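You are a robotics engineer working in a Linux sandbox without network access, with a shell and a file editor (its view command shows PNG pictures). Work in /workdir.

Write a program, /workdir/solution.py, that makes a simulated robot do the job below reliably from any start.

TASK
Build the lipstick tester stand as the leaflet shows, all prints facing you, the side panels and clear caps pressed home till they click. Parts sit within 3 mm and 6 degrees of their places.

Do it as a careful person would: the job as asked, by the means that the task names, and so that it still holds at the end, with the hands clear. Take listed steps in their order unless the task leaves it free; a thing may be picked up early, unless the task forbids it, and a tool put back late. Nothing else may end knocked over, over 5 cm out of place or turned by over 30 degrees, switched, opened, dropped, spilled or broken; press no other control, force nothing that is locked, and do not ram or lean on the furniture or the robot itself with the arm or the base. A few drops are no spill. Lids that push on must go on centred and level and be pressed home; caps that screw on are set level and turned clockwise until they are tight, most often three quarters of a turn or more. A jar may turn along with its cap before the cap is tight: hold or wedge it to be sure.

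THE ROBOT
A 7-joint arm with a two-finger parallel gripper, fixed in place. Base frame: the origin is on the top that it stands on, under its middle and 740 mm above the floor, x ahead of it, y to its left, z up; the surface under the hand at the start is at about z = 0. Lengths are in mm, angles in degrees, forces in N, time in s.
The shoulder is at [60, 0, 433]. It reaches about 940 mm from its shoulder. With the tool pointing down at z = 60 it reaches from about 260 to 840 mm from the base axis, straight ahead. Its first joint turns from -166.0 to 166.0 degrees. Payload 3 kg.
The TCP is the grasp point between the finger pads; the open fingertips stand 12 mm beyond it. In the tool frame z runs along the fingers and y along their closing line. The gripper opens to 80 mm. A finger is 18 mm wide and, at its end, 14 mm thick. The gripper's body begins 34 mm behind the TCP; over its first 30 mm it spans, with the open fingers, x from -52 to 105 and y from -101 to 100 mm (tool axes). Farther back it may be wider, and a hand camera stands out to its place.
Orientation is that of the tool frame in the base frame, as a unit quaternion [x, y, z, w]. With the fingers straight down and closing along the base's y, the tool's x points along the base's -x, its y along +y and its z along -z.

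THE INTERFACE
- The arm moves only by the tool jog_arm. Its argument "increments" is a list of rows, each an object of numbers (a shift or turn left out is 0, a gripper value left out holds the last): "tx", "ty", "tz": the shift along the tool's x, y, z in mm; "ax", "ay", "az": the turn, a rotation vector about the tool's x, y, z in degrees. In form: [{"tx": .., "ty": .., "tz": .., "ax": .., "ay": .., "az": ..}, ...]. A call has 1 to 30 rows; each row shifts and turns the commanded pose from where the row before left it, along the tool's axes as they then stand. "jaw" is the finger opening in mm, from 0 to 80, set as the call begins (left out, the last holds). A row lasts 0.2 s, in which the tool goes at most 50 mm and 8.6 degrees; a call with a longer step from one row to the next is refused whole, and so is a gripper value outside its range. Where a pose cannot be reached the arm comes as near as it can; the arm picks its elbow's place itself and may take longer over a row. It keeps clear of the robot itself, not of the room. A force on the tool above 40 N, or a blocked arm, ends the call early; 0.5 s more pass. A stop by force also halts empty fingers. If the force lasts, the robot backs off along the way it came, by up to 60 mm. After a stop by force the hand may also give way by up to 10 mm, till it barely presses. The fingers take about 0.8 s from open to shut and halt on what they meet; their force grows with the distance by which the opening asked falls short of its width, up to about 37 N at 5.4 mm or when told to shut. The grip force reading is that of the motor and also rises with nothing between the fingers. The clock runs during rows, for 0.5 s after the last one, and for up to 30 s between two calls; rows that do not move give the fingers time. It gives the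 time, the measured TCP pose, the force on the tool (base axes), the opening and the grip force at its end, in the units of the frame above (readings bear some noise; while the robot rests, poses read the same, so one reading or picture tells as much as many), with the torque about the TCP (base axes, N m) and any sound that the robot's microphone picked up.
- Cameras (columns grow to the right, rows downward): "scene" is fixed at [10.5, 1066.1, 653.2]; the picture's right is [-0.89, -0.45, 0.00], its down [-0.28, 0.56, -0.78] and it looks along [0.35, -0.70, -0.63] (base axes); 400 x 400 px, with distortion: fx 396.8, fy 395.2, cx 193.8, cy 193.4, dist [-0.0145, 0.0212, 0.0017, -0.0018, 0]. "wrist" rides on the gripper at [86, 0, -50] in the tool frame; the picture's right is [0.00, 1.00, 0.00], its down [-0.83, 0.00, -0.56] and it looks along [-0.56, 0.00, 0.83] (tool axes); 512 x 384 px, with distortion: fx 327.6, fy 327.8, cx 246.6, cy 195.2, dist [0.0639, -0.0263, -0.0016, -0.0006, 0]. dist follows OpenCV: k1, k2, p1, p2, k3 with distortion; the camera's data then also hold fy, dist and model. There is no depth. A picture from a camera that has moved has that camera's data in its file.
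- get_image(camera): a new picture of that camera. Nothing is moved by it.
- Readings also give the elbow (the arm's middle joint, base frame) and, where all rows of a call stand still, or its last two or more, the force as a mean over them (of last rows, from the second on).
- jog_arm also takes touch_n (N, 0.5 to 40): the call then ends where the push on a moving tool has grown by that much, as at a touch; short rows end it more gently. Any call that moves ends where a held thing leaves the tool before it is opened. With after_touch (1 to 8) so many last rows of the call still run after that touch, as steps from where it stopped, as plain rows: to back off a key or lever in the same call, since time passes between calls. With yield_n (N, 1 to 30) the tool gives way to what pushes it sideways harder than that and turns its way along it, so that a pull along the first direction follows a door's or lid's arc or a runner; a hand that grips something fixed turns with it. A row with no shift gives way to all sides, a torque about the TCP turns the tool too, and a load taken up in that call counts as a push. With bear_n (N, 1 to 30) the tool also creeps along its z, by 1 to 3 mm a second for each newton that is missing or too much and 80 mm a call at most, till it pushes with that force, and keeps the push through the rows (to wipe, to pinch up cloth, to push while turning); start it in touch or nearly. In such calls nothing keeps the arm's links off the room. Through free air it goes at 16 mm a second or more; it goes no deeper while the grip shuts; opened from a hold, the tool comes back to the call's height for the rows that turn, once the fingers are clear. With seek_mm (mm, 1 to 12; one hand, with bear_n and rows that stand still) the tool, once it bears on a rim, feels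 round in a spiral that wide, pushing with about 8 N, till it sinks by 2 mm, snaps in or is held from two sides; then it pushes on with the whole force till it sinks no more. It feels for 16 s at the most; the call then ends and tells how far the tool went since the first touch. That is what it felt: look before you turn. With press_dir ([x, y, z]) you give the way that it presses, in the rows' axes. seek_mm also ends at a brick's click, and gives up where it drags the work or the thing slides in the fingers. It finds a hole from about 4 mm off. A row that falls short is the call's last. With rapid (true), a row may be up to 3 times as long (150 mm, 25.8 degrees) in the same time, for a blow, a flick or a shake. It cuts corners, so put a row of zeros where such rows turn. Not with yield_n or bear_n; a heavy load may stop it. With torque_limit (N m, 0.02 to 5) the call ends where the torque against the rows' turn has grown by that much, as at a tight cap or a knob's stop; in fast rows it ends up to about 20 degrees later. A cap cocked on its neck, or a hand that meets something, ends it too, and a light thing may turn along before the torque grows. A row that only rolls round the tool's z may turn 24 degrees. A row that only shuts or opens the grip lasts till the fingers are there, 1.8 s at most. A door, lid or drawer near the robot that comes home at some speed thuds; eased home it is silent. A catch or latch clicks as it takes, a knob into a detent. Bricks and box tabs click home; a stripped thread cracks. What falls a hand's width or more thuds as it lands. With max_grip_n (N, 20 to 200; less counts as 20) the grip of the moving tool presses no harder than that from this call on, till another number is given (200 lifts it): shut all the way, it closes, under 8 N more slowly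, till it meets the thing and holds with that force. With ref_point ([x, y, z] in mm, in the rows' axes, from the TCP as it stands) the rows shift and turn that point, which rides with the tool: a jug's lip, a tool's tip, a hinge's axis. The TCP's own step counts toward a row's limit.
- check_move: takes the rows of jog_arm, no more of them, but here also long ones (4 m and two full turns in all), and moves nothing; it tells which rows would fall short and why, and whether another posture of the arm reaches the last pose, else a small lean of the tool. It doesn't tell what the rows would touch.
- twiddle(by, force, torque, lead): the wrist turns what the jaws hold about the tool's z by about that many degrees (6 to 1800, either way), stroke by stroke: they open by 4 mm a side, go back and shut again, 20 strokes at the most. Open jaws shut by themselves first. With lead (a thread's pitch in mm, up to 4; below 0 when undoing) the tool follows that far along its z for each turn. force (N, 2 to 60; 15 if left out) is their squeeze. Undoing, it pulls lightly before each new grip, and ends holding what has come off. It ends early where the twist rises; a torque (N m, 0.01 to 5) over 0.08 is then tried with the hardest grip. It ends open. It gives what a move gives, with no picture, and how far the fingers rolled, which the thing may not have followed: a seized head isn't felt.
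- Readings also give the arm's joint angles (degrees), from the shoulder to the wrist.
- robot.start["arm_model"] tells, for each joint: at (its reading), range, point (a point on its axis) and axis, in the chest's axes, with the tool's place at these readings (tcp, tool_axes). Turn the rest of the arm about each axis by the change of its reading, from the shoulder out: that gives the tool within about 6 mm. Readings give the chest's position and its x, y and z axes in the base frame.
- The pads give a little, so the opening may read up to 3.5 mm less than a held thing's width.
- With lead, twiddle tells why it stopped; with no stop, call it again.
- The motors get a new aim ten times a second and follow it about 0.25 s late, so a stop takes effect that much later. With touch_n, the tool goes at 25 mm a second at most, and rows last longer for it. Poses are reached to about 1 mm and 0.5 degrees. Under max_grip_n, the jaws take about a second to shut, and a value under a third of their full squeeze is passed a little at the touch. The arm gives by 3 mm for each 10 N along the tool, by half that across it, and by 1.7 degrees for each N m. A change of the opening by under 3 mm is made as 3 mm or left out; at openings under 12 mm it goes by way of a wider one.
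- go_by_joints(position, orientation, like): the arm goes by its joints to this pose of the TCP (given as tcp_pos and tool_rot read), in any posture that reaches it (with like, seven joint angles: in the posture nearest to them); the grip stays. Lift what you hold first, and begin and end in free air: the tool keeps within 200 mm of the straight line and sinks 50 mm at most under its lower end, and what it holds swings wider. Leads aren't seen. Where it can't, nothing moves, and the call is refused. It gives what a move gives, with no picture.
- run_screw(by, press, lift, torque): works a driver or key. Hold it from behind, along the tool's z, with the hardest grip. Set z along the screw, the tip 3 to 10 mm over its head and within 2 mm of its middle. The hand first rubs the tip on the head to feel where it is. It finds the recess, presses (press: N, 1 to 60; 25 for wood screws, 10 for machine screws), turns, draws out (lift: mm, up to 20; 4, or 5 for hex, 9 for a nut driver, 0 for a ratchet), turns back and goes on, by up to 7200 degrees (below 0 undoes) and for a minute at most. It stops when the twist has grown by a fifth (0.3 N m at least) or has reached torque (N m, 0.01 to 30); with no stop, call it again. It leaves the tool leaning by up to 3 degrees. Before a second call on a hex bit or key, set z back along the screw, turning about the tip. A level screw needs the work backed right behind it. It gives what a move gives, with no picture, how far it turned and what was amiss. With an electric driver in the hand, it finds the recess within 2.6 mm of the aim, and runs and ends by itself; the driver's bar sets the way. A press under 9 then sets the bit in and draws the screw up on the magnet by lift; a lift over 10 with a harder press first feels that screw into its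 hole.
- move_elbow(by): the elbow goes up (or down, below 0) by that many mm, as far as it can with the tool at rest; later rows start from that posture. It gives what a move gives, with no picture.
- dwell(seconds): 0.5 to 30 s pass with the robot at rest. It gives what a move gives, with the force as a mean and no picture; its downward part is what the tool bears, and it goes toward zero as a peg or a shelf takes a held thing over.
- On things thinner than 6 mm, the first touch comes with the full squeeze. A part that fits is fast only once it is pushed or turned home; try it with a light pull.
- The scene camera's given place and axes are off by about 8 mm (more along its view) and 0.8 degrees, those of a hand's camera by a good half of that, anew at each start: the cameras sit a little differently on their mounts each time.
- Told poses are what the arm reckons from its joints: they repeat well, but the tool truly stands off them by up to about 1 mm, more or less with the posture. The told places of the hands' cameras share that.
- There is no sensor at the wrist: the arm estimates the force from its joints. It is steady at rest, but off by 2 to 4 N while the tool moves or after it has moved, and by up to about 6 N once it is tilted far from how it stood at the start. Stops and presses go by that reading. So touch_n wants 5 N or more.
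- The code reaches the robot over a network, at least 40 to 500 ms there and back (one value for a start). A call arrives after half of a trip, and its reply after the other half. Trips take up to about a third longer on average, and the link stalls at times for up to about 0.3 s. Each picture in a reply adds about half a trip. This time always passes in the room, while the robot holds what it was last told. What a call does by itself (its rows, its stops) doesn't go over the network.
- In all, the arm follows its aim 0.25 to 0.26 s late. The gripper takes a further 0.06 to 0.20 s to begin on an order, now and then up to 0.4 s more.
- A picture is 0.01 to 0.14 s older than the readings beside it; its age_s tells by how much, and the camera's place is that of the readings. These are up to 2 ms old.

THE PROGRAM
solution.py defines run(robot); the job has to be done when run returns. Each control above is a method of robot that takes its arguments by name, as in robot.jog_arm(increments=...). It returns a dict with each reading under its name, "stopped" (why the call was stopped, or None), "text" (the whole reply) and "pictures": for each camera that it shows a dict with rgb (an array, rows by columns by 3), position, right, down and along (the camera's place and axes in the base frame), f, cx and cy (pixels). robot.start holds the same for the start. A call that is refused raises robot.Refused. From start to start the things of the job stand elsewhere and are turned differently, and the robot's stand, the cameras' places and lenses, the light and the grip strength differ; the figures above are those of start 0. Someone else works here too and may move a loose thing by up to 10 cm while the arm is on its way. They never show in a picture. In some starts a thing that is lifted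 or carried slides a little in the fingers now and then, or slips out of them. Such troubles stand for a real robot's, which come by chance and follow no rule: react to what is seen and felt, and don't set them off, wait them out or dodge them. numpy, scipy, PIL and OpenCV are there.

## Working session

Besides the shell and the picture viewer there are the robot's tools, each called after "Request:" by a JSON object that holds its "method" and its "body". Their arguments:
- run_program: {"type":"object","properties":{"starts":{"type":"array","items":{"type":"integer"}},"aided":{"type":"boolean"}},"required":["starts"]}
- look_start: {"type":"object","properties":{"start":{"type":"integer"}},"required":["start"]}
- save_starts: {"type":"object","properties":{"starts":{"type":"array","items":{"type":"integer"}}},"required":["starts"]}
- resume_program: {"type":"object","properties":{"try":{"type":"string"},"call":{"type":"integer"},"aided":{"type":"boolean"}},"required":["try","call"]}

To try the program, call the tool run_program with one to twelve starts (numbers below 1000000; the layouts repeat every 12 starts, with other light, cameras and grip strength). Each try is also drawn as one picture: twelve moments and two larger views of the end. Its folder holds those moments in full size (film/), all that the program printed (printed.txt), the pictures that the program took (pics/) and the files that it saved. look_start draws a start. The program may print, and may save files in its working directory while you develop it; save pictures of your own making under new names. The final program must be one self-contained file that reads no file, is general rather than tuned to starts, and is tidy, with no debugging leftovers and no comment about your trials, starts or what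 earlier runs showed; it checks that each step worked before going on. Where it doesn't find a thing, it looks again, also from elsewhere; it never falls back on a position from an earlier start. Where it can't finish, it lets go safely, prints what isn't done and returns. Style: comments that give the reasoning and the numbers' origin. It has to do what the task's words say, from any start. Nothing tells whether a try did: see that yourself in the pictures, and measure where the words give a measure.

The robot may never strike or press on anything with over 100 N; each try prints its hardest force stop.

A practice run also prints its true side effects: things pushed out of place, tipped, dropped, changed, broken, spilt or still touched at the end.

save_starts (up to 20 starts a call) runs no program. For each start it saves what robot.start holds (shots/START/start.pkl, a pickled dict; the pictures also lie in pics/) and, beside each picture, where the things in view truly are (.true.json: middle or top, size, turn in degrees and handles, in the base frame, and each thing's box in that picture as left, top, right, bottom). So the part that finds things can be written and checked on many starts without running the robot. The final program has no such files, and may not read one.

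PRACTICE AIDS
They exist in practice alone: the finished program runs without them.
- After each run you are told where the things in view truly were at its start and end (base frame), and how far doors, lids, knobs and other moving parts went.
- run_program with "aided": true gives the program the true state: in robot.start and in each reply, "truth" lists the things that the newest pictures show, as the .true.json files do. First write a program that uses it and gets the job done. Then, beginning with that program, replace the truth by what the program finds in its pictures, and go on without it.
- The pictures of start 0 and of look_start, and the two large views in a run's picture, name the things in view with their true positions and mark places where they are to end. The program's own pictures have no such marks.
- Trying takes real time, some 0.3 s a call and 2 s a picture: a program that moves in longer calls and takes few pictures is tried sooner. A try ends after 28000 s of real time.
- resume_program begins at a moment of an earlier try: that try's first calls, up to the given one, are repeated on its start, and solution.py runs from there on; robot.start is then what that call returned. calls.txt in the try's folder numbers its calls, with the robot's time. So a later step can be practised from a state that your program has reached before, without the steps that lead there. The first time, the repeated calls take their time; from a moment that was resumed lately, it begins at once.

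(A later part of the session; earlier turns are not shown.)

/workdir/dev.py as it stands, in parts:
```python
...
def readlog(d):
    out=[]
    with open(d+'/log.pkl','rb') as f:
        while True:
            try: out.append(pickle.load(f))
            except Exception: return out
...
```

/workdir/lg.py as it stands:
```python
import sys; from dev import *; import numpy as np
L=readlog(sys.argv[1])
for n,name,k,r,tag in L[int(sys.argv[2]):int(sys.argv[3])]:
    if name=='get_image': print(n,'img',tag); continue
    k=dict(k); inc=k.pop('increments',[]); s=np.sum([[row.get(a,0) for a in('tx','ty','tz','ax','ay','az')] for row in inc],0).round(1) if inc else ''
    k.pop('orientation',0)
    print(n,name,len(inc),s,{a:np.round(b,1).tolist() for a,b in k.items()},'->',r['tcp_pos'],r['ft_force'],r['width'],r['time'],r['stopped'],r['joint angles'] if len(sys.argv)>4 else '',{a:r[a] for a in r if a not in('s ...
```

Request:
{"method": "run_program", "body": {"starts": [3,7]}}

```text
start 3: the program ran to its end; ended at 580 s after 368 calls; force stops 0; side effects: none; picture: runs/030_start3/film.png
truly, at the start (base frame, mm): lipstick stand plinth middle [349.0, -391.0, 10.0], turned -180.0 degrees; white tier bar middle [331.0, -165.0, 9.0], turned 175.0 degrees; ruby tester lipstick middle [713.0, -215.0, 38.0], turned 89.0 degrees; coral tester lipstick middle [485.0, -237.0, 38.0], turned 149.0 degrees; peony tester lipstick middle [546.0, -178.0, 38.0], turned 90.0 degrees; grey tier bar middle [308.0, -252.0, 9.0], turned 178.0 degrees; violet tester lipstick middle [622.0, -468.0, 38.0], turned -132.0 degrees; cocoa tester lipstick middle [686.0, -534.0, 38.0], turned 87.0 degrees; sand tester lipstick middle [490.0, -123.0, 38.0],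 turned 171.0 degrees; header card middle [78.0, -364.0, 104.0], turned 179.0 degrees; applicator pot middle [177.0, -100.0, 27.0], turned 20.0 degrees; stepped side panel middle [119.0, -258.0, 58.0], turned 179.0 degrees; stepped side panel middle [39.0, -257.0, 58.0], turned 179.0 degrees; clear lipstick cap middle [732.0, -314.0, 11.0], turned -35.0 degrees; clear lipstick cap middle [541.0, -460.0, 11.0], turned 16.0 degrees; clear lipstick cap middle [613.0, -119.0, 11.0], turned 46.0 degrees
truly, at the end (base frame, mm): lipstick stand plinth middle [349.0, -391.0, 10.0], turned -180.0 degrees; white tier bar middle [378.0, -351.0, 43.0], turned -180.0 degrees; ruby tester lipstick middle [713.0, -215.0, 38.0], turned 89.0 degrees; coral tester lipstick middle [485.0, -237.0, 38.0], turned 149.0 degrees; peony tester lipstick middle [546.0, -178.0, 38.0], turned 90.0 degrees; grey tier bar middle [384.0, -410.0, 101.0], turned -180.0 degrees; violet tester lipstick middle [622.0, -468.0, 38.0], turned -132.0 degrees; cocoa tester lipstick middle [686.0, -534.0, 38.0], turned 87.0 degrees; sand tester lipstick middle [490.0, -123.0, 38.0], turned 171.0 degrees; header card middle [78.0, -364.0, 104.0], turned 179.0 degrees; applicator pot middle [177.0, -100.0, 27.0], turned 20.0 degrees; stepped side panel middle [473.0, -379.0, 50.0], turned -180.0 degrees; stepped side panel middle [283.0, -379.0, 50.0], turned -180.0 degrees; clear lipstick cap middle [732.0, -314.0, 11.0], turned -35.0 degrees; clear lipstick cap middle [541.0, -460.0, 11.0], turned 16.0 degrees; clear lipstick cap middle [613.0, -119.0, 11.0], turned 46.0 degrees
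DROP panel hover [ 483. -386.  100.]
Looking again: the panel is not where it should be.
DROP panel mid [ 327. -247.  181.]
Looking again: the panel is not where it should be.
Looking again: the panel is not where it should be.
Looking again: the panel is not where it should be.
DROP white mid [ 348. -202.  108.]
Looking again: the white is not where it should be.
DROP grey hover [ 315. -409.  133.]
Looking again: the grey is not where it should be.
Traceback (most recent call last):
  File "/workdir/tracer.py", line 69, in run
    try: core.run(r)
         ~~~~~~~~^^^
  File "/workdir/core.py", line 1820, in run
    left = job.build()
  File "/workdir/core.py", line 1811, in build
    todo = [seat for seat in todo if not self.attempt(self.mount, seat)]
                                         ~~~~~~~~~~~~^^^^^^^^^^^^^^^^^^
  File "/workdir/core.py", line 1783, in attempt
    action(*arguments)
    ~~~~~~^^^^^^^^^^^^
  File "/workdir/tracer.py", line 28, in g
    try: r=f(*a,**k)
           ~^^^^^^^^
  File "/workdir/core.py", line 1752, in mount
    views = self.scout.inspect(thing)
  File "/workdir/tracer.py", line 28, in g
    try: r=f(*a,**k)
           ~^^^^^^^^
  File "/workdir/core.py", line 1450, in inspect
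    self.ghosts += [thing] * thing.steady  # it has been taken for a part twice
                   ~~~~~~~~^~~~~~~~~~~~~~
TypeError: can't multiply sequence by non-int of type 'numpy.bool'
calls 368 time 579.8 cpu 143
plinth (349.2 -391.1 -0.0 y-179.7)

start 7: the program ran to its end; ended at 450 s after 260 calls; force stops 1, the hardest at 40 N; side effects: none; picture: runs/030_start7/film.png
truly, at the start (base frame, mm): lipstick stand plinth middle [334.0, -370.0, 10.0], turned -180.0 degrees; white tier bar middle [363.0, -180.0, 9.0], turned 177.0 degrees; ruby tester lipstick middle [716.0, -413.0, 38.0], turned 45.0 degrees; coral tester lipstick middle [505.0, -468.0, 38.0], turned 179.0 degrees; peony tester lipstick middle [665.0, -546.0, 38.0], turned 161.0 degrees; grey tier bar middle [338.0, -258.0, 9.0], turned 179.0 degrees; violet tester lipstick middle [706.0, -140.0, 38.0], turned -160.0 degrees; cocoa tester lipstick middle [728.0, -191.0, 38.0], turned 140.0 degrees; sand tester lipstick middle [464.0, -108.0, 38.0], turned -170.0 degrees; header card middle [43.0, -389.0, 104.0], turned 180.0 degrees; applicator pot middle [181.0, -100.0, 27.0], turned 122.0 degrees; stepped side panel middle [83.0, -282.0, 58.0], turned 180.0 degrees; stepped side panel middle [3.0, -282.0, 58.0], turned 180.0 degrees; clear lipstick cap middle [262.0, -129.0, 11.0], turned -170.0 degrees; clear lipstick cap middle [725.0, -337.0, 11.0], turned 113.0 degrees; clear lipstick cap middle [614.0, -81.0, 11.0], turned 132.0 degrees
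truly, at the end (base frame, mm): lipstick stand plinth middle [334.0, -370.0, 10.0], turned -180.0 degrees; white tier bar middle [363.0, -180.0, 9.0], turned 177.0 degrees; ruby tester lipstick middle [716.0, -413.0, 38.0], turned 45.0 degrees; coral tester lipstick middle [505.0, -468.0, 38.0], turned 179.0 degrees; peony tester lipstick middle [665.0, -546.0, 38.0], turned 161.0 degrees; grey tier bar middle [338.0, -257.0, 9.0], turned 179.0 degrees; violet tester lipstick middle [706.0, -140.0, 38.0], turned -160.0 degrees; cocoa tester lipstick middle [728.0, -191.0, 38.0], turned 140.0 degrees; sand tester lipstick middle [464.0, -108.0, 38.0], turned -170.0 degrees; header card middle [43.0, -389.0, 104.0], turned 180.0 degrees; applicator pot middle [181.0, -100.0, 27.0], turned 122.0 degrees; stepped side panel middle [267.0, -358.0, 50.0], turned -180.0 degrees; stepped side panel middle [635.0, -198.0, 19.0], turned 90.0 degrees; clear lipstick cap middle [262.0, -129.0, 11.0], turned -170.0 degrees; clear lipstick cap middle [725.0, -337.0, 11.0], turned 113.0 degrees; clear lipstick cap middle [614.0, -81.0, 11.0], turned 132.0 degrees
DROP panel hover [ 468. -364.  100.]
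Looking again: the panel is not where it should be.
DROP panel mid [ 260. -267.  219.]
Looking again: the panel is not where it should be.
Trying again: a move fell short (stopped in row 3: the force on the tool passed its limit at 40 N (the readings are from after the stop); the commanded pose is now the measured one).
Looking again: the panel is not where it should be.
Looking again: the panel is not where it should be.
Traceback (most recent call last):
  File "/workdir/tracer.py", line 69, in run
    try: core.run(r)
         ~~~~~~~~^^^
  File "/workdir/core.py", line 1820, in run
    left = job.build()
  File "/workdir/core.py", line 1811, in build
    todo = [seat for seat in todo if not self.attempt(self.mount, seat)]
                                         ~~~~~~~~~~~~^^^^^^^^^^^^^^^^^^
  File "/workdir/core.py", line 1783, in attempt
    action(*arguments)
    ~~~~~~^^^^^^^^^^^^
  File "/workdir/tracer.py", line 28, in g
    try: r=f(*a,**k)
           ~^^^^^^^^
  File "/workdir/core.py", line 1752, in mount
    views = self.scout.inspect(thing)
  File "/workdir/tracer.py", line 28, in g
    try: r=f(*a,**k)
           ~^^^^^^^^
  File "/workdir/core.py", line 1450, in inspect
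    self.ghosts += [thing] * thing.steady  # it has been taken for a part twice
                   ~~~~~~~~^~~~~~~~~~~~~~
TypeError: can't multiply sequence by non-int of type 'numpy.bool'
calls 260 time 450.0 cpu 124
plinth (335.0 -369.4 -0.0 y-179.7)
```

```bash
cd /workdir; awk '$1>=50' runs/030_start3/trace.txt | grep -v '> inspect\|> check_stand\|refine plinth\|> overview' | sed 's/  */ /g' | cut -c1-230
```

```text
 56 64 10 calibrate plinth(349.8 -392.9 -0.0 y-179.6) [V15 V18 V21 V23 V26 V28] -> 0.59 now plinth(349.3 -391.3 -0.0 y-179.6)
 56 64 10 refine leaflet(366.1 -522.8 6.0 top>-87 t30) [V15 V18 V21 V23 V26 V28] -> 0.72 now leaflet(366.6 -521.1 6.0 top>-87 t30)
 56 64 11 refine panel(118.7 -259.4 16.0 y178.3) [V15 V18 V21 V23 V26 V28] -> 0.36 now panel(118.9 -257.7 16.0 y179.5)
 56 64 11 refine panel(37.4 -259.8 16.0 y179.9) [V15 V18 V21 V23 V26 V28] -> 0.36 now panel(38.8 -257.3 16.0 y179.2)
 56 64 11 refine card(79.2 -374.4 4.0 y179.6 t2.2) [V15 V18 V21 V23 V26 V28] -> 0.59 now card(78.1 -363.4 3.6 y179.7)
 56 64 13 search tray [V15 V18 V21 V23 V26 V28] arr -> [tray(607.0 -298.4 0.0 y90.0) 0.58]
 56 64 14 search white [V15 V18 V21 V23 V26 V28] arr -> [white(331.2 -164.7 0.0 y-5.3) 0.70]
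 56 64 16 search grey [V15 V18 V21 V23 V26 V28] arr -> [grey(307.9 -251.6 0.0 y178.1) 0.64]
 56 64 17 search pot [V15 V18 V21 V23 V26 V28] arr -> [pot(177.2 -99.7 0.0 y97.4) 0.60]
 56 64 17 search peony [V15 V18 V21 V23 V26 V28] arr -> [peony(546.3 -177.2 -0.0 y-100.6) 0.36]
 56 64 18 search coral [V15 V18 V21 V23 V26 V28] arr -> [coral(485.4 -235.9 0.0 y165.9) 0.42]
 56 64 18 search ruby [V15 V18 V21 V23 V26 V28] arr -> [ruby(714.0 -214.0 0.0 y-16.8) 0.36]
 56 64 19 search violet [V15 V18 V21 V23 V26 V28] arr -> [violet(624.1 -468.5 0.0 y-123.2) 0.49]
 56 64 19 search cocoa [V15 V18 V21 V23 V26 V28] arr -> [cocoa(687.0 -534.4 -0.0 y104.9) 0.44]
 56 64 20 search sand [V15 V18 V21 V23 V26 V28] arr -> [sand(490.6 -122.5 0.0 y-171.4) 0.36]
 56 64 21 search cap [V15 V18 V21 V23 V26 V28] arr -> [cap(561.7 -454.2 10.4 top>-165 t90) 0.38]
 56 64 22 search cap [V15 V18 V21 V23 V26 V28] arr -> [cap(575.9 -413.4 10.4 top>-1 t90) 0.38]
 56 64 22 search cap [V15 V18 V21 V23 V26 V28] arr -> [cap(597.7 -134.5 10.4 top>46 t90) 0.45]
 56 64 23 search cap [V15 V18 V21 V23 V26 V28] arr -> [cap(669.3 -484.8 10.4 top>4 t90) 0.34]
 56 64 24 search cap [V15 V18 V21 V23 V26 V28] arr -> [cap(715.3 -300.2 10.4 top>-36 t90) 0.28]
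 56 64 25 search cap [V15 V18 V21 V23 V26 V28] arr -> [cap(560.2 -53.4 10.3 top>64 t90) 0.29]
 56 64 25 > clear_back 
 56 64 25 > mount seat:panel(-124,-12)
 62 90 27 refine panel(38.8 -257.3 16.0 y179.2) [V62] -> 0.32 now panel(36.4 -257.5 16.0 y-175.8)
 62 90 28 facing panel(36.4 -257.5 16.0 y-175.8) V62 3.35
 62 90 28 refine panel(118.9 -257.7 16.0 y179.5) [V62] -> 0.39 now panel(113.3 -258.1 16.0 y180.0)
 62 90 28 refine card(78.1 -363.4 3.6 y179.7) [V62] -> 0.44 now card(78.6 -363.0 3.6 y179.6)
 62 90 28 plan panel(36.4 -257.5 16.0 y-175.8) (472.7 -379.1 8.0 y-179.6) 35 [] 9 -> [way(c3.3 grasp(0 9 57 lean10 c0.2) yaw-86 tilt10 o18) (472.7 -379.1 8.0 y-179.6)]
 62 90 28 > pick panel(36.4 -257.5 16.0 y-175.8) way(c3.3 grasp(0 9 57 lean10 c0.2) yaw-86 tilt10 o18) [V62]
 69 104 32 refine panel(36.4 -257.5 16.0 y-175.8) [V69] -> 0.31 now panel(38.3 -257.0 16.0 y179.6)
 73 109 32 > insert seat:panel(-124,-12)
 86 132 39 ! insert Lost the panel is not where it should be
 86 132 39 ! mount Lost the panel is not where it should be
 86 132 39 > find_again panel [[483.4, -385.5, 99.8]]
 99 152 44 search panel [V89 V94 V99] arr -> [panel(472.8 -378.8 18.0 y-180.0) 0.26]
 99 152 45 search panel [V89 V94 V99] arr -> [panel(473.0 -377.9 10.0 y-179.7 t2.5) 0.44]
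 99 152 45 > mount seat:panel(66,-12)
 104 161 47 refine panel(118.9 -257.7 16.0 y179.5) [V104] -> 0.38 now panel(119.0 -258.1 16.0 y179.5)
 104 161 47 facing panel(119.0 -258.1 16.0 y179.5) V104 2.52
 104 161 47 refine card(78.6 -363.0 3.6 y179.6) [V104] -> 0.64 now card(73.9 -364.8 3.6 y178.9)
 104 161 47 refine grey(307.9 -251.6 0.0 y178.1) [V104] -> 0.55 now grey(308.1 -251.9 0.0 y178.0)
 104 161 47 plan panel(119.0 -258.1 16.0 y179.5) (282.7 -380.2 8.0 y-179.6) 35 [] 9 -> [way(c1.9 grasp(0 9 57 lean10 c0.2) yaw-91 tilt10 o18) (282.7 -380.2 8.0 y-179.6)]
 104 161 47 > pick panel(119.0 -258.1 16.0 y179.5) way(c1.9 grasp(0 9 57 lean10 c0.2) yaw-91 tilt10 o18) [V104]
 109 168 49 refine panel(119.0 -258.1 16.0 y179.5) [V109] -> 0.41 now panel(118.4 -256.4 16.0 y179.6)
 113 174 49 > insert seat:panel(66,-12)
 118 184 53 ! insert Lost the panel is not where it should be
 118 184 53 ! mount Lost the panel is not where it should be
 118 184 53 > find_again panel [[326.6, -246.8, 181.4]]
 131 203 57 search panel [V121 V125 V131] arr -> [panel(330.7 -266.8 3.0 top>-164 t90) 0.16]
 131 203 58 search panel [V121 V125 V131] arr -> [panel(326.6 -261.8 21.3 top>-165 t90) 0.37]
 131 203 58 > mount seat:panel(-124,-12)
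 134 207 58 refine panel(326.6 -261.8 21.3 top>-165 t90) [V134] -> 0.35 now panel(326.5 -261.0 21.1 top>-165 t90)
 134 207 58 facing panel(326.5 -261.0 21.1 top>-165 t90) V134 -1.23
 134 207 58 refine panel(326.5 -261.0 21.1 top>-165 t90) [V134] -> 0.26 now panel(326.4 -261.1 21.5 top>-164 t91)
 139 216 61 refine panel(326.4 -261.1 21.5 top>-164 t91) [V134 V139] -> 0.18 now panel(326.4 -261.6 21.9 top>-164 t90)
 144 223 63 refine panel(326.4 -261.6 21.9 top>-164 t90) [V134 V139 V144] -> 0.18 now panel(326.2 -261.9 22.3 top>-165 t91)
 144 223 63 refine white(331.2 -164.7 0.0 y-5.3) [V134 V139 V144] -> 0.71 now white(330.9 -165.0 0.0 y-5.2)
 144 223 63 refine grey(308.1 -251.9 0.0 y178.0) [V134 V139 V144] -> 0.67 now grey(308.0 -251.8 0.0 y178.0)
 144 223 67 plan panel(326.2 -261.9 22.3 top>-165 t91) (472.7 -379.1 8.0 y-179.6) 35 [] 9 -> [way(c9.9 grasp(11 -33 24 lean90 c6.9) yaw-74 tilt36 o60) (450.5 -21.5 50.0 top>30 t90)]
 144 223 67 > pick panel(326.2 -261.9 22.3 top>-165 t91) way(c9.9 grasp(11 -33 24 lean90 c6.9) yaw-74 tilt36 o60) [V134 V139 V144]
 148 231 67 refine panel(326.2 -261.9 22.3 top>-165 t91) [V148] -> 0.13 now panel(325.5 -261.5 23.1 top>-165 t90)
 148 231 67 ! pick Lost the panel is not where it should be
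 148 231 67 ! mount Lost the panel is not where it should be
 148 231 67 > find_again panel [[285.7, -273.0, 21.9]]
 158 243 70 search panel [V151 V155 V158] arr -> [panel(339.7 -309.8 23.0 top>-165 t90) 0.18]
 158 243 72 search panel [V151 V155 V158] arr -> [panel(326.5 -261.7 22.0 top>-165 t89) 0.37]
 158 243 72 > mount seat:panel(66,-12)
 161 248 72 refine panel(473.0 -377.9 10.0 y-179.7 t2.5) [V161] -> 0.60 now panel(472.5 -378.5 10.1 y-179.8 t1.9)
 161 248 72 facing panel(472.5 -378.5 10.1 y-179.8 t1.9) V161 2.61
 166 256 73 refine panel(472.5 -378.5 10.1 y-179.8 t1.9) [V161 V166] -> 0.49 now panel(472.6 -378.5 9.9 y-179.6 t2.2)
 168 257 74 refine panel(472.6 -378.5 9.9 y-179.6 t2.2) [V161 V166 V168] -> 0.43 now panel(472.6 -378.5 9.8 y-179.6 t2.2)
 168 257 74 refine tray(607.0 -298.4 0.0 y90.0) [V161 V166 V168] -> 0.61 now tray(605.6 -299.4 0.0 y90.1)
 168 257 74 refine cap(561.7 -454.2 10.4 top>-165 t90) [V161 V166 V168] -> 0.42 now cap(561.5 -453.7 10.4 top>-164 t90)
 168 257 74 refine cap(575.9 -413.4 10.4 top>-1 t90) [V161 V166 V168] -> 0.38 now cap(575.3 -413.0 10.4 top>-2 t90)
 168 257 74 plan panel(472.6 -378.5 9.8 y-179.6 t2.2) (282.7 -380.2 8.0 y-179.6) 35 [] 9 -> [way(c0.0 grasp(0 9 56 lean0 c0.0) yaw-90 tilt2 o18) (282.7 -380.2 8.0 y-179.6)]
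 168 257 74 > pick panel(472.6 -378.5 9.8 y-179.6 t2.2) way(c0.0 grasp(0 9 56 lean0 c0.0) yaw-90 tilt2 o18) [V161 V166 V168]
 173 265 75 refine panel(472.6 -378.5 9.8 y-179.6 t2.2) [V173] -> 0.52 now panel(472.5 -374.3 10.4 y-179.4 t5.5)
 173 265 75 refine panel(472.5 -374.3 10.4 y-179.4 t5.5) [V161 V166 V168 V173] -> 0.48 now panel(472.6 -378.4 9.8 y-179.5 t2.1)
 177 271 75 > insert seat:panel(66,-12)
 179 273 75 stand_is_there V179 -> True
 182 281 75 feel_in (282.8 -389.2 64.0 y90.4 t180.0) 12 -> [0.10 True]
 184 283 75 > verify panel(282.7 -380.2 8.0 y-179.6)
 188 287 76 fit panel(282.6 -379.6 8.0 y-179.4) 0.56
 188 287 76 > mount seat:panel(-124,-12)
 190 289 76 refine panel(326.5 -261.7 22.0 top>-165 t89) [V190] -> 0.38 now panel(325.7 -261.9 20.6 top>-164 t90)
 190 289 76 facing panel(325.7 -261.9 20.6 top>-164 t90) V190 4.37
 192 291 77 refine panel(325.7 -261.9 20.6 top>-164 t90) [V190 V192] -> 0.40 now panel(326.2 -261.5 22.1 top>-164 t91)
 198 301 79 refine panel(326.2 -261.5 22.1 top>-164 t91) [V190 V192 V198] -> 0.31 now panel(326.3 -261.6 22.1 top>-164 t90)
 198 301 79 refine white(330.9 -165.0 0.0 y-5.2) [V190 V192 V198] -> 0.67 now white(331.0 -164.8 0.0 y-5.2)
 198 301 79 refine grey(308.0 -251.8 0.0 y178.0) [V190 V192 V198] -> 0.63 now grey(308.0 -251.6 0.0 y178.1)
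 198 301 83 plan panel(326.3 -261.6 22.1 top>-164 t90) (472.7 -379.0 8.0 y-179.7) 35 [] 9 -> [way(c18.2 grasp(-13 -49 13 lean90 c10.8) yaw-75 tilt35 o38) (386.1 -37.2 3.0 top>60 t90)]
 198 301 83 > pick panel(326.3 -261.6 22.1 top>-164 t90) way(c18.2 grasp(-13 -49 13 lean90 c10.8) yaw-75 tilt35 o38) [V190 V192 V198]
 205 317 85 refine panel(326.3 -261.6 22.1 top>-164 t90) [V205] -> 0.13 now panel(327.2 -263.4 21.7 top>-164 t90)
 209 322 85 > set_down (386.1 -37.2 3.0 top>60 t90)
 215 338 88 feel_in (434.9 -50.3 16.2 top>150 t147) 0.00 -> [-0.13 False]
 220 343 89 refine panel(386.1 -37.2 3.0 top>60 t90) [V220] -> 0.52 now panel(383.3 -36.8 1.4 top>60 t89)
 224 348 90 refine panel(383.3 -36.8 1.4 top>60 t89) [V220 V224] -> 0.51 now panel(384.9 -36.8 3.2 top>60 t90)
 229 356 92 refine panel(384.9 -36.8 3.2 top>60 t90) [V220 V224 V229] -> 0.51 now panel(385.0 -36.9 3.2 top>61 t90)
 229 356 93 plan panel(385.0 -36.9 3.2 top>61 t90) (472.7 -379.0 8.0 y-179.7) 35 [] 25 -> [way(c9.4 grasp(-13 25 59 lean45 c9.1) yaw60 tilt45 o62) (472.7 -379.0 8.0 y-179.7)]
 229 356 93 > pick panel(385.0 -36.9 3.2 top>61 t90) way(c9.4 grasp(-13 25 59 lean45 c9.1) yaw60 tilt45 o62) [V220 V224 V229]
 234 363 93 refine panel(385.0 -36.9 3.2 top>61 t90) [V234] -> 0.53 now panel(385.0 -37.5 2.3 top>61 t89)
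 234 363 93 refine panel(385.0 -37.5 2.3 top>61 t89) [V220 V224 V229 V234] -> 0.51 now panel(385.1 -37.1 3.1 top>61 t90)
 238 370 93 > insert seat:panel(-124,-12)
 239 377 99 ! insert Lost the panel is not where it should be
 239 377 99 ! mount Lost the panel is not where it should be
 239 377 99 > find_again panel [[391.5, 26.3, 85.0] [391.6, 26.3, 36.4]]
 252 395 104 search panel [V242 V246 V252] arr -> [panel(394.9 -16.3 3.0 top>55 t90) 0.49]
 252 395 104 > mount seat:panel(-124,-12)
 255 398 104 refine panel(394.9 -16.3 3.0 top>55 t90) [V255] -> 0.46 now panel(395.3 -15.6 3.0 top>55 t90)
 255 398 104 facing panel(395.3 -15.6 3.0 top>55 t90) V255 3.87
 255 398 109 plan panel(395.3 -15.6 3.0 top>55 t90) (472.7 -379.0 8.0 y-179.7) 35 [] 9 -> [way(c9.4 grasp(-13 25 57 lean45 c9.3) yaw55 tilt45 o62) (472.7 -379.0 8.0 y-179.7)]
 255 398 109 > pick panel(395.3 -15.6 3.0 top>55 t90) way(c9.4 grasp(-13 25 57 lean45 c9.3) yaw55 tilt45 o62) [V255]
 261 412 110 refine panel(395.3 -15.6 3.0 top>55 t90) [V261] -> 0.49 now panel(395.3 -16.7 3.0 top>55 t90)
 265 418 111 > insert seat:panel(-124,-12)
 272 432 116 stand_is_there V272 -> True
 273 436 116 feel_in (485.9 -403.9 65.2 top>-180 t135) 12 -> [1.54 True]
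 277 443 116 > verify panel(472.7 -379.0 8.0 y-179.7)
 285 456 118 fit panel(472.7 -378.3 8.0 y-179.5) 0.49
 285 456 118 > clear_back 
 285 456 118 > mount seat:white(-28,-40)
 288 459 119 refine white(331.0 -164.8 0.0 y-5.2) [V288] -> 0.57 now white(331.2 -165.1 0.0 y-5.3)
 288 459 119 facing white(331.2 -165.1 0.0 y-5.3) V288 -2.00
 288 459 119 refine white(331.2 -165.1 0.0 y174.7) [V288] -> 0.57 now white(331.2 -165.1 0.0 y174.7)
 288 459 119 refine grey(308.0 -251.6 0.0 y178.1) [V288] -> 0.64 now grey(308.1 -251.7 0.0 y178.0)
 288 459 119 plan white(331.2 -165.1 0.0 y174.7) (377.5 -351.4 34.0 y-179.7) 45 [] 9 -> [way(c0.2 grasp(0 0 15 lean0 c0.0) yaw-5 tilt0 o46) (377.5 -351.4 34.0 y-179.7)]
 288 459 119 > pick white(331.2 -165.1 0.0 y174.7) way(c0.2 grasp(0 0 15 lean0 c0.0) yaw-5 tilt0 o46) [V288]
 293 465 120 refine white(331.2 -165.1 0.0 y174.7) [V293] -> 0.59 now white(330.8 -165.3 0.0 y174.8)
 297 472 120 > insert seat:white(-28,-40)
 300 478 123 ! insert Lost the white is not where it should be
 300 478 123 ! mount Lost the white is not where it should be
 300 478 123 > find_again white [[347.8, -201.6, 107.7]]
 311 493 127 search white [V303 V308 V311] arr -> [white(347.2 -195.4 -0.0 y171.3) 0.66]
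 311 493 127 > mount seat:white(-28,-40)
 314 496 127 refine white(347.2 -195.4 -0.0 y171.3) [V314] -> 0.53 now white(347.0 -195.6 -0.0 y171.3)
 314 496 127 facing white(347.0 -195.6 -0.0 y171.3) V314 2.00
 314 496 127 refine grey(308.1 -251.7 0.0 y178.0) [V314] -> 0.62 now grey(307.8 -251.8 0.0 y178.1)
 314 496 127 plan white(347.0 -195.6 -0.0 y171.3) (377.5 -351.4 34.0 y-179.7) 45 [] 9 -> [way(c5.3 grasp(27 0 15 lean0 c2.2) yaw-9 tilt0 o40) (377.5 -351.4 34.0 y-179.7)]
 314 496 127 > pick white(347.0 -195.6 -0.0 y171.3) way(c5.3 grasp(27 0 15 lean0 c2.2) yaw-9 tilt0 o40) [V314]
 320 504 128 refine white(347.0 -195.6 -0.0 y171.3) [V320] -> 0.59 now white(347.1 -196.1 -0.0 y171.3)
 324 510 128 > insert seat:white(-28,-40)
 328 516 131 stand_is_there V328 -> True
 329 521 131 feel_in (350.5 -351.5 48.7 y-179.7 t180.0) 22 -> [0.80 True]
 331 524 131 > verify white(377.5 -351.4 34.0 y-179.7)
 334 528 132 fit white(378.0 -351.3 34.0 y-179.5) 0.59
 334 528 132 > clear_back 
 334 528 132 > mount seat:grey(-28,16)
 338 532 133 refine grey(307.8 -251.8 0.0 y178.1) [V338] -> 0.62 now grey(307.8 -251.7 0.0 y178.0)
 338 532 133 facing grey(307.8 -251.7 0.0 y178.0) V338 2.00
 338 532 134 plan grey(307.8 -251.7 0.0 y178.0) (377.8 -407.5 70.0 y-179.7) 45 [] 9 -> [way(c8.8 grasp(69 0 17 lean0 c8.2) yaw-2 tilt0 o46) (377.8 -407.5 70.0 y-179.7)]
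 338 532 134 > pick grey(307.8 -251.7 0.0 y178.0) way(c8.8 grasp(69 0 17 lean0 c8.2) yaw-2 tilt0 o46) [V338]
 344 541 134 refine grey(307.8 -251.7 0.0 y178.0) [V344] -> 0.57 now grey(308.2 -252.0 0.0 y178.0)
 348 546 134 > insert seat:grey(-28,16)
 352 557 138 ! insert Lost the grey is not where it should be
 352 557 138 ! mount Lost the grey is not where it should be
 352 557 138 > find_again grey [[314.7, -409.3, 132.9]]
 361 568 140 search grey [V354 V358 V361] arr -> [grey(353.0 -410.9 20.0 y0.5) 0.15]
 361 568 140 search grey [V354 V358 V361] arr -> [grey(440.8 -407.8 64.0 top>-167 t32) 0.20]
 361 568 140 > mount seat:grey(-28,16)
 363 571 141 refine grey(440.8 -407.8 64.0 top>-167 t32) [V363] -> 0.07 now grey(438.5 -407.8 62.7 top>-174 t33)
 368 580 143 refine grey(440.8 -407.8 64.0 top>-167 t32) [V363 V368] -> 0.06 now grey(437.1 -407.4 62.2 top>-173 t31)
 368 580 143 ! inspect TypeError can't multiply sequence by non-int of type 'numpy.bool'
 368 580 143 ! mount TypeError can't multiply sequence by non-int of type 'numpy.bool'
Traceback (most recent call last):
 File "/workdir/tracer.py", line 69, in run
 try: core.run(r)
 ~~~~~~~~^^^
 File "/workdir/core.py", line 1820, in run
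 left = job.build()
 File "/workdir/core.py", line 1811, in build
 todo = [seat for seat in todo if not self.attempt(self.mount, seat)]
 ~~~~~~~~~~~~^^^^^^^^^^^^^^^^^^
 File "/workdir/core.py", line 1783, in attempt
 action(*arguments)
 ~~~~~~^^^^^^^^^^^^
 File "/workdir/tracer.py", line 28, in g
 try: r=f(*a,**k)
 ~^^^^^^^^
 File "/workdir/core.py", line 1752, in mount
 views = self.scout.inspect(thing)
 File "/workdir/tracer.py", line 28, in g
 try: r=f(*a,**k)
 ~^^^^^^^^
 File "/workdir/core.py", line 1450, in inspect
 self.ghosts += [thing] * thing.steady # it has been taken for a part twice
 ~~~~~~~~^~~~~~~~~~~~~~
TypeError: can't multiply sequence by non-int of type 'numpy.bool'
```

```bash
cd /workdir; awk '$1>=58' runs/030_start7/trace.txt | grep -v '> inspect\|> check_stand\|refine plinth\|> overview\|search cap\|^ *File\|\^\^' | sed 's/  */ /g' | cut -c1-210 | sed -n '12,85p'; python ov.py runs/030_start3 134r 139r 148r 354r 358r 361r
```

```text
 87 154 56 plan panel(81.6 -282.2 16.0 y-176.0) (268.4 -358.4 8.0 y-179.6) 35 [] 9 -> [way(c1.3 grasp(0 9 57 lean10 c0.2) yaw-86 tilt10 o18) (268.4 -358.4 8.0 y-179.6)]
 87 154 56 > pick panel(81.6 -282.2 16.0 y-176.0) way(c1.3 grasp(0 9 57 lean10 c0.2) yaw-86 tilt10 o18) [V87]
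 92 163 58 refine panel(81.6 -282.2 16.0 y-176.0) [V92] -> 0.36 now panel(84.4 -280.1 16.0 y180.0)
 96 169 58 > insert seat:panel(66,-12)
 100 179 64 ! insert Lost the panel is not where it should be
 100 179 64 ! mount Lost the panel is not where it should be
 100 179 64 > find_again panel [[259.8, -267.3, 219.2]]
 110 191 66 search panel [V103 V107 V110] arr -> [panel(208.1 -301.6 23.0 top>-111 t90) 0.34]
 110 191 67 search panel [V103 V107 V110] arr -> [panel(212.6 -357.0 61.6 top>55 t127) 0.06]
 110 191 67 > mount seat:panel(-124,-12)
 113 195 68 refine panel(208.1 -301.6 23.0 top>-111 t90) [V113] -> 0.23 now panel(207.7 -301.3 23.0 top>-111 t90)
 113 195 68 facing panel(207.7 -301.3 23.0 top>-111 t90) V113 1.72
 113 195 68 refine card(45.1 -387.6 3.6 y180.0) [V113] -> 0.22 now card(43.7 -387.6 3.6 y-179.2)
 113 195 68 refine grey(339.5 -257.3 -0.0 y-1.2) [V113] -> 0.71 now grey(339.0 -256.3 -0.0 y-1.5)
 113 195 72 plan panel(207.7 -301.3 23.0 top>-111 t90) (458.4 -357.2 8.0 y-179.6) 35 [] 9 -> [way(c9.3 grasp(-13 -25 24 lean90 c8.8) yaw-21 tilt32 o60) (476.3 -29.3 3.0 top>30 t90)]
 113 195 72 > pick panel(207.7 -301.3 23.0 top>-111 t90) way(c9.3 grasp(-13 -25 24 lean90 c8.8) yaw-21 tilt32 o60) [V113]
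 119 209 75 refine panel(207.7 -301.3 23.0 top>-111 t90) [V119] -> 0.39 now panel(207.8 -301.8 23.0 top>-111 t90)
 123 215 75 > set_down (476.3 -29.3 3.0 top>30 t90)
 129 230 78 feel_in (509.8 -39.3 16.2 top>-60 t148) 0.00 -> [0.25 False]
 136 238 79 refine panel(476.3 -29.3 3.0 top>30 t90) [V136] -> 0.60 now panel(476.9 -29.7 3.0 top>30 t90)
 136 238 79 refine sand(465.4 -106.1 -0.0 y-110.1) [V136] -> 0.31 now sand(465.2 -107.3 -0.0 y-110.1)
 136 238 79 refine cap(408.6 -37.3 10.4 top>-44 t90) [V136] -> 0.42 now cap(408.2 -37.4 10.4 top>-43 t90)
 136 238 79 refine cap(630.0 -96.5 10.4 top>133 t90) [V136] -> 0.39 now cap(628.8 -97.3 10.4 top>132 t90)
 136 238 80 plan panel(476.9 -29.7 3.0 top>30 t90) (458.4 -357.2 8.0 y-179.6) 35 [] 25 -> [way(c10.1 grasp(-13 28 76 lean45 c10.0) yaw30 tilt45 o28) (458.4 -357.2 8.0 y-179.6)]
 136 238 80 > pick panel(476.9 -29.7 3.0 top>30 t90) way(c10.1 grasp(-13 28 76 lean45 c10.0) yaw30 tilt45 o28) [V136]
 143 250 82 refine panel(476.9 -29.7 3.0 top>30 t90) [V143] -> 0.50 now panel(476.2 -28.9 3.0 top>30 t90)
 147 256 82 > insert seat:panel(-124,-12)
 153 269 85 ! insert Trouble a move fell short (stopped in row 3: the force on the tool passed its limit at 40 N (the readings are from after the stop); the commanded pose is now the measured one)
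 153 269 85 ! mount Trouble a move fell short (stopped in row 3: the force on the tool passed its limit at 40 N (the readings are from after the stop); the commanded pose is now the measured one)
 153 269 85 > set_down (476.2 -28.9 3.0 top>30 t90)
 160 285 87 feel_in (528.4 33.5 16.0 top>-150 t135) 0.00 -> [7.65 False]
 162 287 87 > mount seat:panel(66,-12)
 166 292 89 refine panel(458.8 -356.1 9.9 y-179.9 t2.2) [V166] -> 0.35 now panel(457.0 -357.2 6.8 y-176.5)
 166 292 89 facing panel(457.0 -357.2 6.8 y-176.5) V166 1.65
 170 298 90 refine panel(457.0 -357.2 6.8 y-176.5) [V166 V170] -> 0.42 now panel(457.8 -357.3 9.9 y-179.5)
 173 301 90 refine panel(457.8 -357.3 9.9 y-179.5) [V166 V170 V173] -> 0.48 now panel(457.9 -357.3 9.9 y-179.7)
 173 301 91 refine tray(608.6 -297.4 0.0 y-89.8) [V166 V170 V173] -> 0.58 now tray(607.8 -298.9 0.0 y-89.6)
 173 301 91 refine grey(339.0 -256.3 -0.0 y-1.5) [V166 V170 V173] -> 0.68 now grey(339.5 -256.6 -0.0 y-1.2)
 173 301 91 refine coral(506.7 -468.1 -0.0 y-167.7) [V166 V170 V173] -> 0.43 now coral(506.2 -467.7 -0.0 y-167.7)
 173 301 91 plan panel(457.9 -357.3 9.9 y-179.7) (268.4 -358.4 8.0 y-179.6) 35 [] 9 -> [way(c0.0 grasp(0 9 56 lean0 c0.0) yaw90 tilt2 o18) (268.4 -358.4 8.0 y-179.6)]
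 173 301 91 > pick panel(457.9 -357.3 9.9 y-179.7) way(c0.0 grasp(0 9 56 lean0 c0.0) yaw90 tilt2 o18) [V166 V170 V173]
 177 306 91 refine panel(457.9 -357.3 9.9 y-179.7) [V177] -> 0.52 now panel(458.1 -358.5 9.0 y-179.6 t1.9)
 177 306 91 refine panel(458.1 -358.5 9.0 y-179.6 t1.9) [V166 V170 V173 V177] -> 0.49 now panel(458.1 -357.3 9.6 y-179.7 t1.9)
 181 311 91 > insert seat:panel(66,-12)
 182 313 91 ! insert Lost the panel is not where it should be
 182 313 91 ! mount Lost the panel is not where it should be
 182 313 91 > find_again panel [[380.5, -367.5, 91.3] [456.7, -367.5, 85.2]]
 193 328 95 search panel [V184 V189 V193] arr -> [panel(373.0 -356.1 23.0 top>180 t90) 0.32]
 193 328 96 search panel [V184 V189 V193] arr -> [panel(382.8 -361.9 38.7 top>-156 t69) 0.10]
 193 328 96 > mount seat:panel(-124,-12)
 197 335 97 refine panel(373.0 -356.1 23.0 top>180 t90) [V197] -> 0.45 now panel(372.8 -356.3 23.0 top>180 t90)
 197 335 97 facing panel(372.8 -356.3 23.0 top>180 t90) V197 4.43
 197 335 97 refine grey(339.5 -256.6 -0.0 y-1.2) [V197] -> 0.64 now grey(339.4 -256.6 -0.0 y-1.2)
 197 335 100 plan panel(372.8 -356.3 23.0 top>180 t90) (458.4 -357.2 8.0 y-179.6) 35 [] 9 -> [way(c19.7 grasp(-13 7 31 lean90 c8.5) yaw90 tilt45 o74) (613.7 28.6 50.0 top>-120 t90)]
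 197 335 100 > pick panel(372.8 -356.3 23.0 top>180 t90) way(c19.7 grasp(-13 7 31 lean90 c8.5) yaw90 tilt45 o74) [V197]
 203 349 102 refine panel(372.8 -356.3 23.0 top>180 t90) [V203] -> 0.46 now panel(372.5 -357.0 23.0 top>180 t90)
 207 355 102 > set_down (613.7 28.6 50.0 top>-120 t90)
 210 364 105 ! set_down Lost the panel is not where it should be
 210 364 105 ! mount Lost the panel is not where it should be
 210 364 105 > find_again panel [[549.5, -238.1, 128.4] [536.1, -263.6, 125.9]]
 221 378 109 search panel [V213 V217 V221] arr -> [panel(597.7 -203.7 0.0 y-100.4) 0.06]
 221 378 110 search panel [V213 V217 V221] arr -> [panel(609.7 -219.5 98.4 top>-12 t138) 0.18]
 221 378 110 > mount seat:panel(66,-12)
 224 382 110 refine panel(476.2 -28.9 3.0 top>30 t90) [V224] -> 0.60 now panel(483.5 -25.0 3.0 top>31 t90)
 224 382 110 refine sand(465.4 -106.1 -0.0 y-110.1) [V224] -> 0.00 now sand(465.4 -106.1 -0.0 y-110.1)
 224 382 110 refine cap(408.2 -37.4 10.4 top>-43 t90) [V224] -> 0.35 now cap(408.7 -37.3 10.4 top>-43 t90)
 224 382 110 refine cap(628.8 -97.3 10.4 top>132 t90) [V224] -> 0.35 now cap(629.0 -97.1 10.4 top>132 t90)
 224 382 115 plan panel(483.5 -25.0 3.0 top>31 t90) (268.4 -358.4 8.0 y-179.6) 35 [] 9 -> [way(c9.4 grasp(-13 25 60 lean45 c9.3) yaw31 tilt45 o62) (268.4 -358.4 8.0 y-179.6)]
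 224 382 115 > pick panel(483.5 -25.0 3.0 top>31 t90) way(c9.4 grasp(-13 25 60 lean45 c9.3) yaw31 tilt45 o62) [V224]
 229 394 116 refine panel(483.5 -25.0 3.0 top>31 t90) [V229] -> 0.51 now panel(482.7 -24.8 3.0 top>31 t90)
 233 400 116 > insert seat:panel(66,-12)
 240 414 120 stand_is_there V240 -> True
 241 418 120 feel_in (281.6 -383.3 67.8 top>-180 t135) 12 -> [1.33 True]
 245 425 120 > verify panel(268.4 -358.4 8.0 y-179.6)
```

View /workdir/v/ov.png

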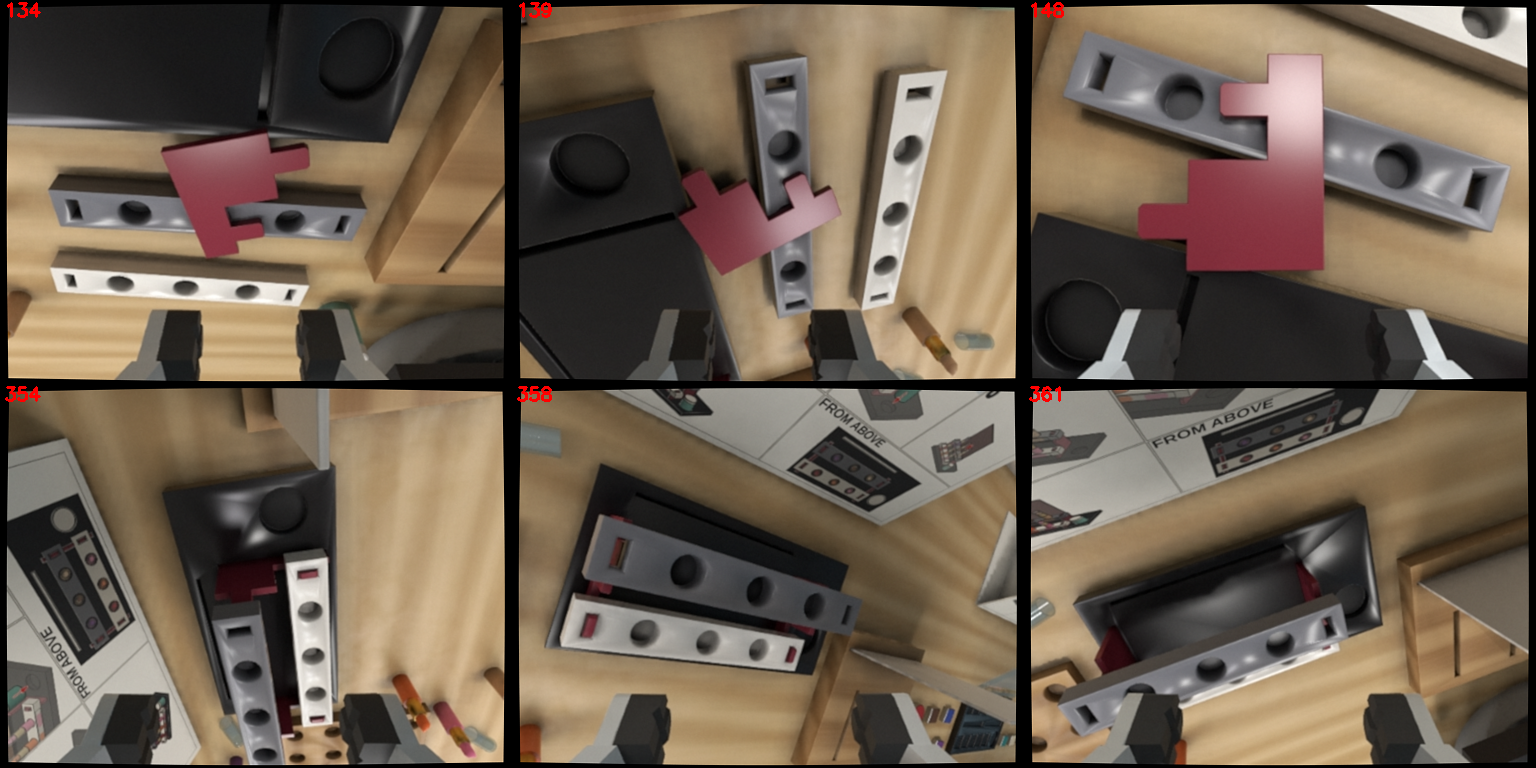

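```bash
cd /workdir; python lg.py runs/030_start7 178 183 | cut -c1-250; python lg.py runs/030_start7 205 211 | cut -c1-250;  python lg.py runs/030_start7 147 154 | cut -c1-250; python lg.py runs/030_start3 236 240 | cut -c1-250; python - <<'E'
import dev
L=dev.readlog('runs/030_start7'); print(L[182][3]['text']); print(L[210][3]['text'])
E
```

```text
178 jog_arm 1 [ 0.1  0.7 10.2  0.5 -0.1 -0.1] {} -> [455.5, -369.3, 111.2] [-2.4, -0.5, -0.3] 18.0 306.7 None  {'stops so far': '1, the hardest at 40 N'}
179 jog_arm 9 [ 0. -0. 45.  0.  0.  0.] {'touch_n': 9} -> [457.0, -367.7, 65.7] [0.6, 0.1, 0.5] 18.0 309.1 None  {'stops so far': '1, the hardest at 40 N'}
180 jog_arm 2 [ 0.  0. -0.  0.  0.  0.] {'jaw': 0.0, 'max_grip_n': 200} -> [457.0, -367.8, 65.6] [1.9, 0.3, 0.5] 5.4 310.2 None  {'stops so far': '1, the hardest at 40 N'}
181 jog_arm 2 [ -0.6  -0.3 -20.    0.    0.    0. ] {} -> [456.7, -367.5, 85.2] [-0.6, -0.3, 1.0] 5.4 311.2 None  {'stops so far': '1, the hardest at 40 N'}
182 jog_arm 7 [ -1.9 188.6 -15.4  -1.    1.6  -0. ] {} -> [304.4, -367.5, 97.4] [-0.1, -1.2, -0.1] 0.0 313.1 stopped in row 6: the held thing left the tool; the commanded pose is now the measured one  {'stops so far': '1, the hardest at 40 N', 'stopp
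205 jog_arm 10 [ 0.  0. 45.  0.  0.  0.] {'touch_n': 9} -> [341.7, -364.3, 36.7] [-0.6, -0.6, 0.4] 73.8 352.4 None  {'stops so far': '1, the hardest at 40 N'}
206 jog_arm 2 [0. 0. 0. 0. 0. 0.] {'jaw': 0.0, 'max_grip_n': 200} -> [341.7, -364.4, 36.6] [-0.5, -0.6, 0.4] 60.9 353.9 None  {'stops so far': '1, the hardest at 40 N'}
207 jog_arm 2 [ 14.1   0.  -14.1   0.    0.    0. ] {} -> [341.2, -363.8, 56.3] [0.3, 0.3, -0.9] 60.9 354.9 None  {'stops so far': '1, the hardest at 40 N'}
208 go_by_joints 0  {'position': [442.9, -382.7, 103.4], 'like': [-30.2, 40.1, -2.8, 119.6, -80.4, 52.3, -55.3]} -> [442.9, -382.4, 102.7] [0.9, -1.2, -0.9] 60.9 360.2 None  {'stops so far': '1, the hardest at 40 N'}
209 go_by_joints 0  {'position': [536.0, -263.9, 126.0], 'like': [-17.1, 42.9, -3.2, 104.0, -31.2, 65.5, -104.0]} -> [536.1, -263.6, 125.9] [1.5, 0.3, 0.7] 60.9 362.2 None  {'stops so far': '1, the hardest at 40 N'}
210 go_by_joints 0  {'position': [647.6, -21.7, 171.3], 'like': [-4.1, 45.6, -3.6, 88.3, 18.0, 78.7, -152.7]} -> [562.9, -212.6, 130.8] [2.2, 0.9, 2.9] 10.9 363.5 the held thing left the tool; the commanded pose is now the measured one  {'stops so fa
147 jog_arm 2 [ 14.1   0.  -14.1   0.    0.    0. ] {} -> [528.6, 33.3, 35.5] [2.0, 1.6, 0.6] 15.0 256.2 None  {}
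148 jog_arm 3 [ 52.5  -0.3 -52.8   0.2  -0.   -0.2] {} -> [529.0, 33.3, 110.8] [0.9, 0.2, 1.1] 15.0 260.3 None  {}
149 go_by_joints 0  {'position': [549.4, -63.6, 127.8], 'like': [-4.4, 43.4, 3.5, 102.4, -19.4, 77.7, -57.9]} -> [549.8, -63.5, 127.9] [1.7, 2.3, 2.4] 15.0 262.2 None  {}
150 go_by_joints 0  {'position': [548.9, -169.1, 147.6], 'like': [-18.0, 43.8, 6.7, 98.3, -23.5, 81.3, -105.2]} -> [548.8, -169.1, 147.9] [2.0, 1.6, 2.6] 15.0 264.1 None  {}
151 go_by_joints 0  {'position': [523.6, -278.4, 169.7], 'like': [-31.7, 44.1, 9.9, 94.1, -27.6, 85.0, -152.5]} -> [523.6, -278.9, 169.2] [1.6, 1.6, 1.2] 15.0 266.0 None  {}
152 go_by_joints 0  {'position': [471.6, -385.1, 194.3], 'like': [-45.3, 44.5, 13.1, 90.0, -31.7, 88.6, -199.8]} -> [471.3, -385.1, 194.9] [2.0, 2.3, 2.3] 15.0 267.9 None  {}
153 jog_arm 3 [53.5 -0.5 53.4  0.1 -0.2 -0.6] {} -> [477.8, -385.4, 158.6] [1.6, 1.7, 1.4] 15.1 269.2 stopped in row 3: the force on the tool passed its limit at 40 N (the readings are from after the stop); the commanded pose is now the measured one 
236 jog_arm 10 [ 0.  0. 45.  0.  0.  0.] {'touch_n': 9} -> [392.1, 26.0, 16.1] [0.8, 1.6, -1.5] 61.6 366.9 None  {}
237 jog_arm 2 [0. 0. 0. 0. 0. 0.] {'jaw': 0.0, 'max_grip_n': 200} -> [392.1, 26.2, 16.0] [0.6, 0.9, -0.4] 49.0 368.8 None  {}
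238 jog_arm 2 [ 14.1  -0.  -14.2   0.    0.    0. ] {} -> [391.6, 26.3, 36.4] [0.4, 1.3, -1.8] 49.0 369.7 None  {}
239 jog_arm 7 [ 1.417e+02 -1.000e-01 -1.416e+02  1.000e-01 -1.000e-01  3.000e-01] {} -> [391.3, 26.3, 133.5] [1.0, 1.0, -2.2] 0.0 377.0 stopped in row 4: the held thing left the tool; the commanded pose is now the measured one  {'stopped in row 4': '
time: 313.1
tcp_pos: [304.4, -367.5, 97.4]
tool_rot: [0.709, -0.705, 0.001, -0.001]
ft_force: [-0.1, -1.2, -0.1]
torque: [0.03, 0.07, 0.17]
width: 0.0
finger_force: 28.8
joint angles: [-55.0, 27.8, -0.7, 144.5, 3.4, 7.6, -149.3]
elbow: [186.0, -181.0, 674.1]
joints allow a turn about the tool's z of: [320.0, -110.0]
chest position: [-0.2, 0.1, 433.0]
chest axes: [[1.0, -0.0001, 0.0], [0.0001, 1.0, 0.0], [0.0, 0.0, 1.0]]
stops so far: 1, the hardest at 40 N
stopped in row 6: the held thing left the tool; the commanded pose is now the measured one
time: 363.5
tcp_pos: [562.9, -212.6, 130.8]
tool_rot: [0.791, -0.541, -0.167, 0.232]
ft_force: [2.2, 0.9, 2.9]
torque: [-0.22, -0.02, 0.29]
width: 10.9
finger_force: 0.1
joint angles: [-14.4, 41.4, -3.1, 103.7, -19.3, 63.7, -115.5]
elbow: [321.1, -72.0, 615.0]
chest position: [-0.1, 0.1, 433.0]
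chest axes: [[1.0, 0.0001, 0.0], [-0.0001, 1.0, 0.0], [0.0, 0.0, 1.0]]
stops so far: 1, the hardest at 40 N
stopped: the held thing left the tool; the commanded pose is now the measured one
```

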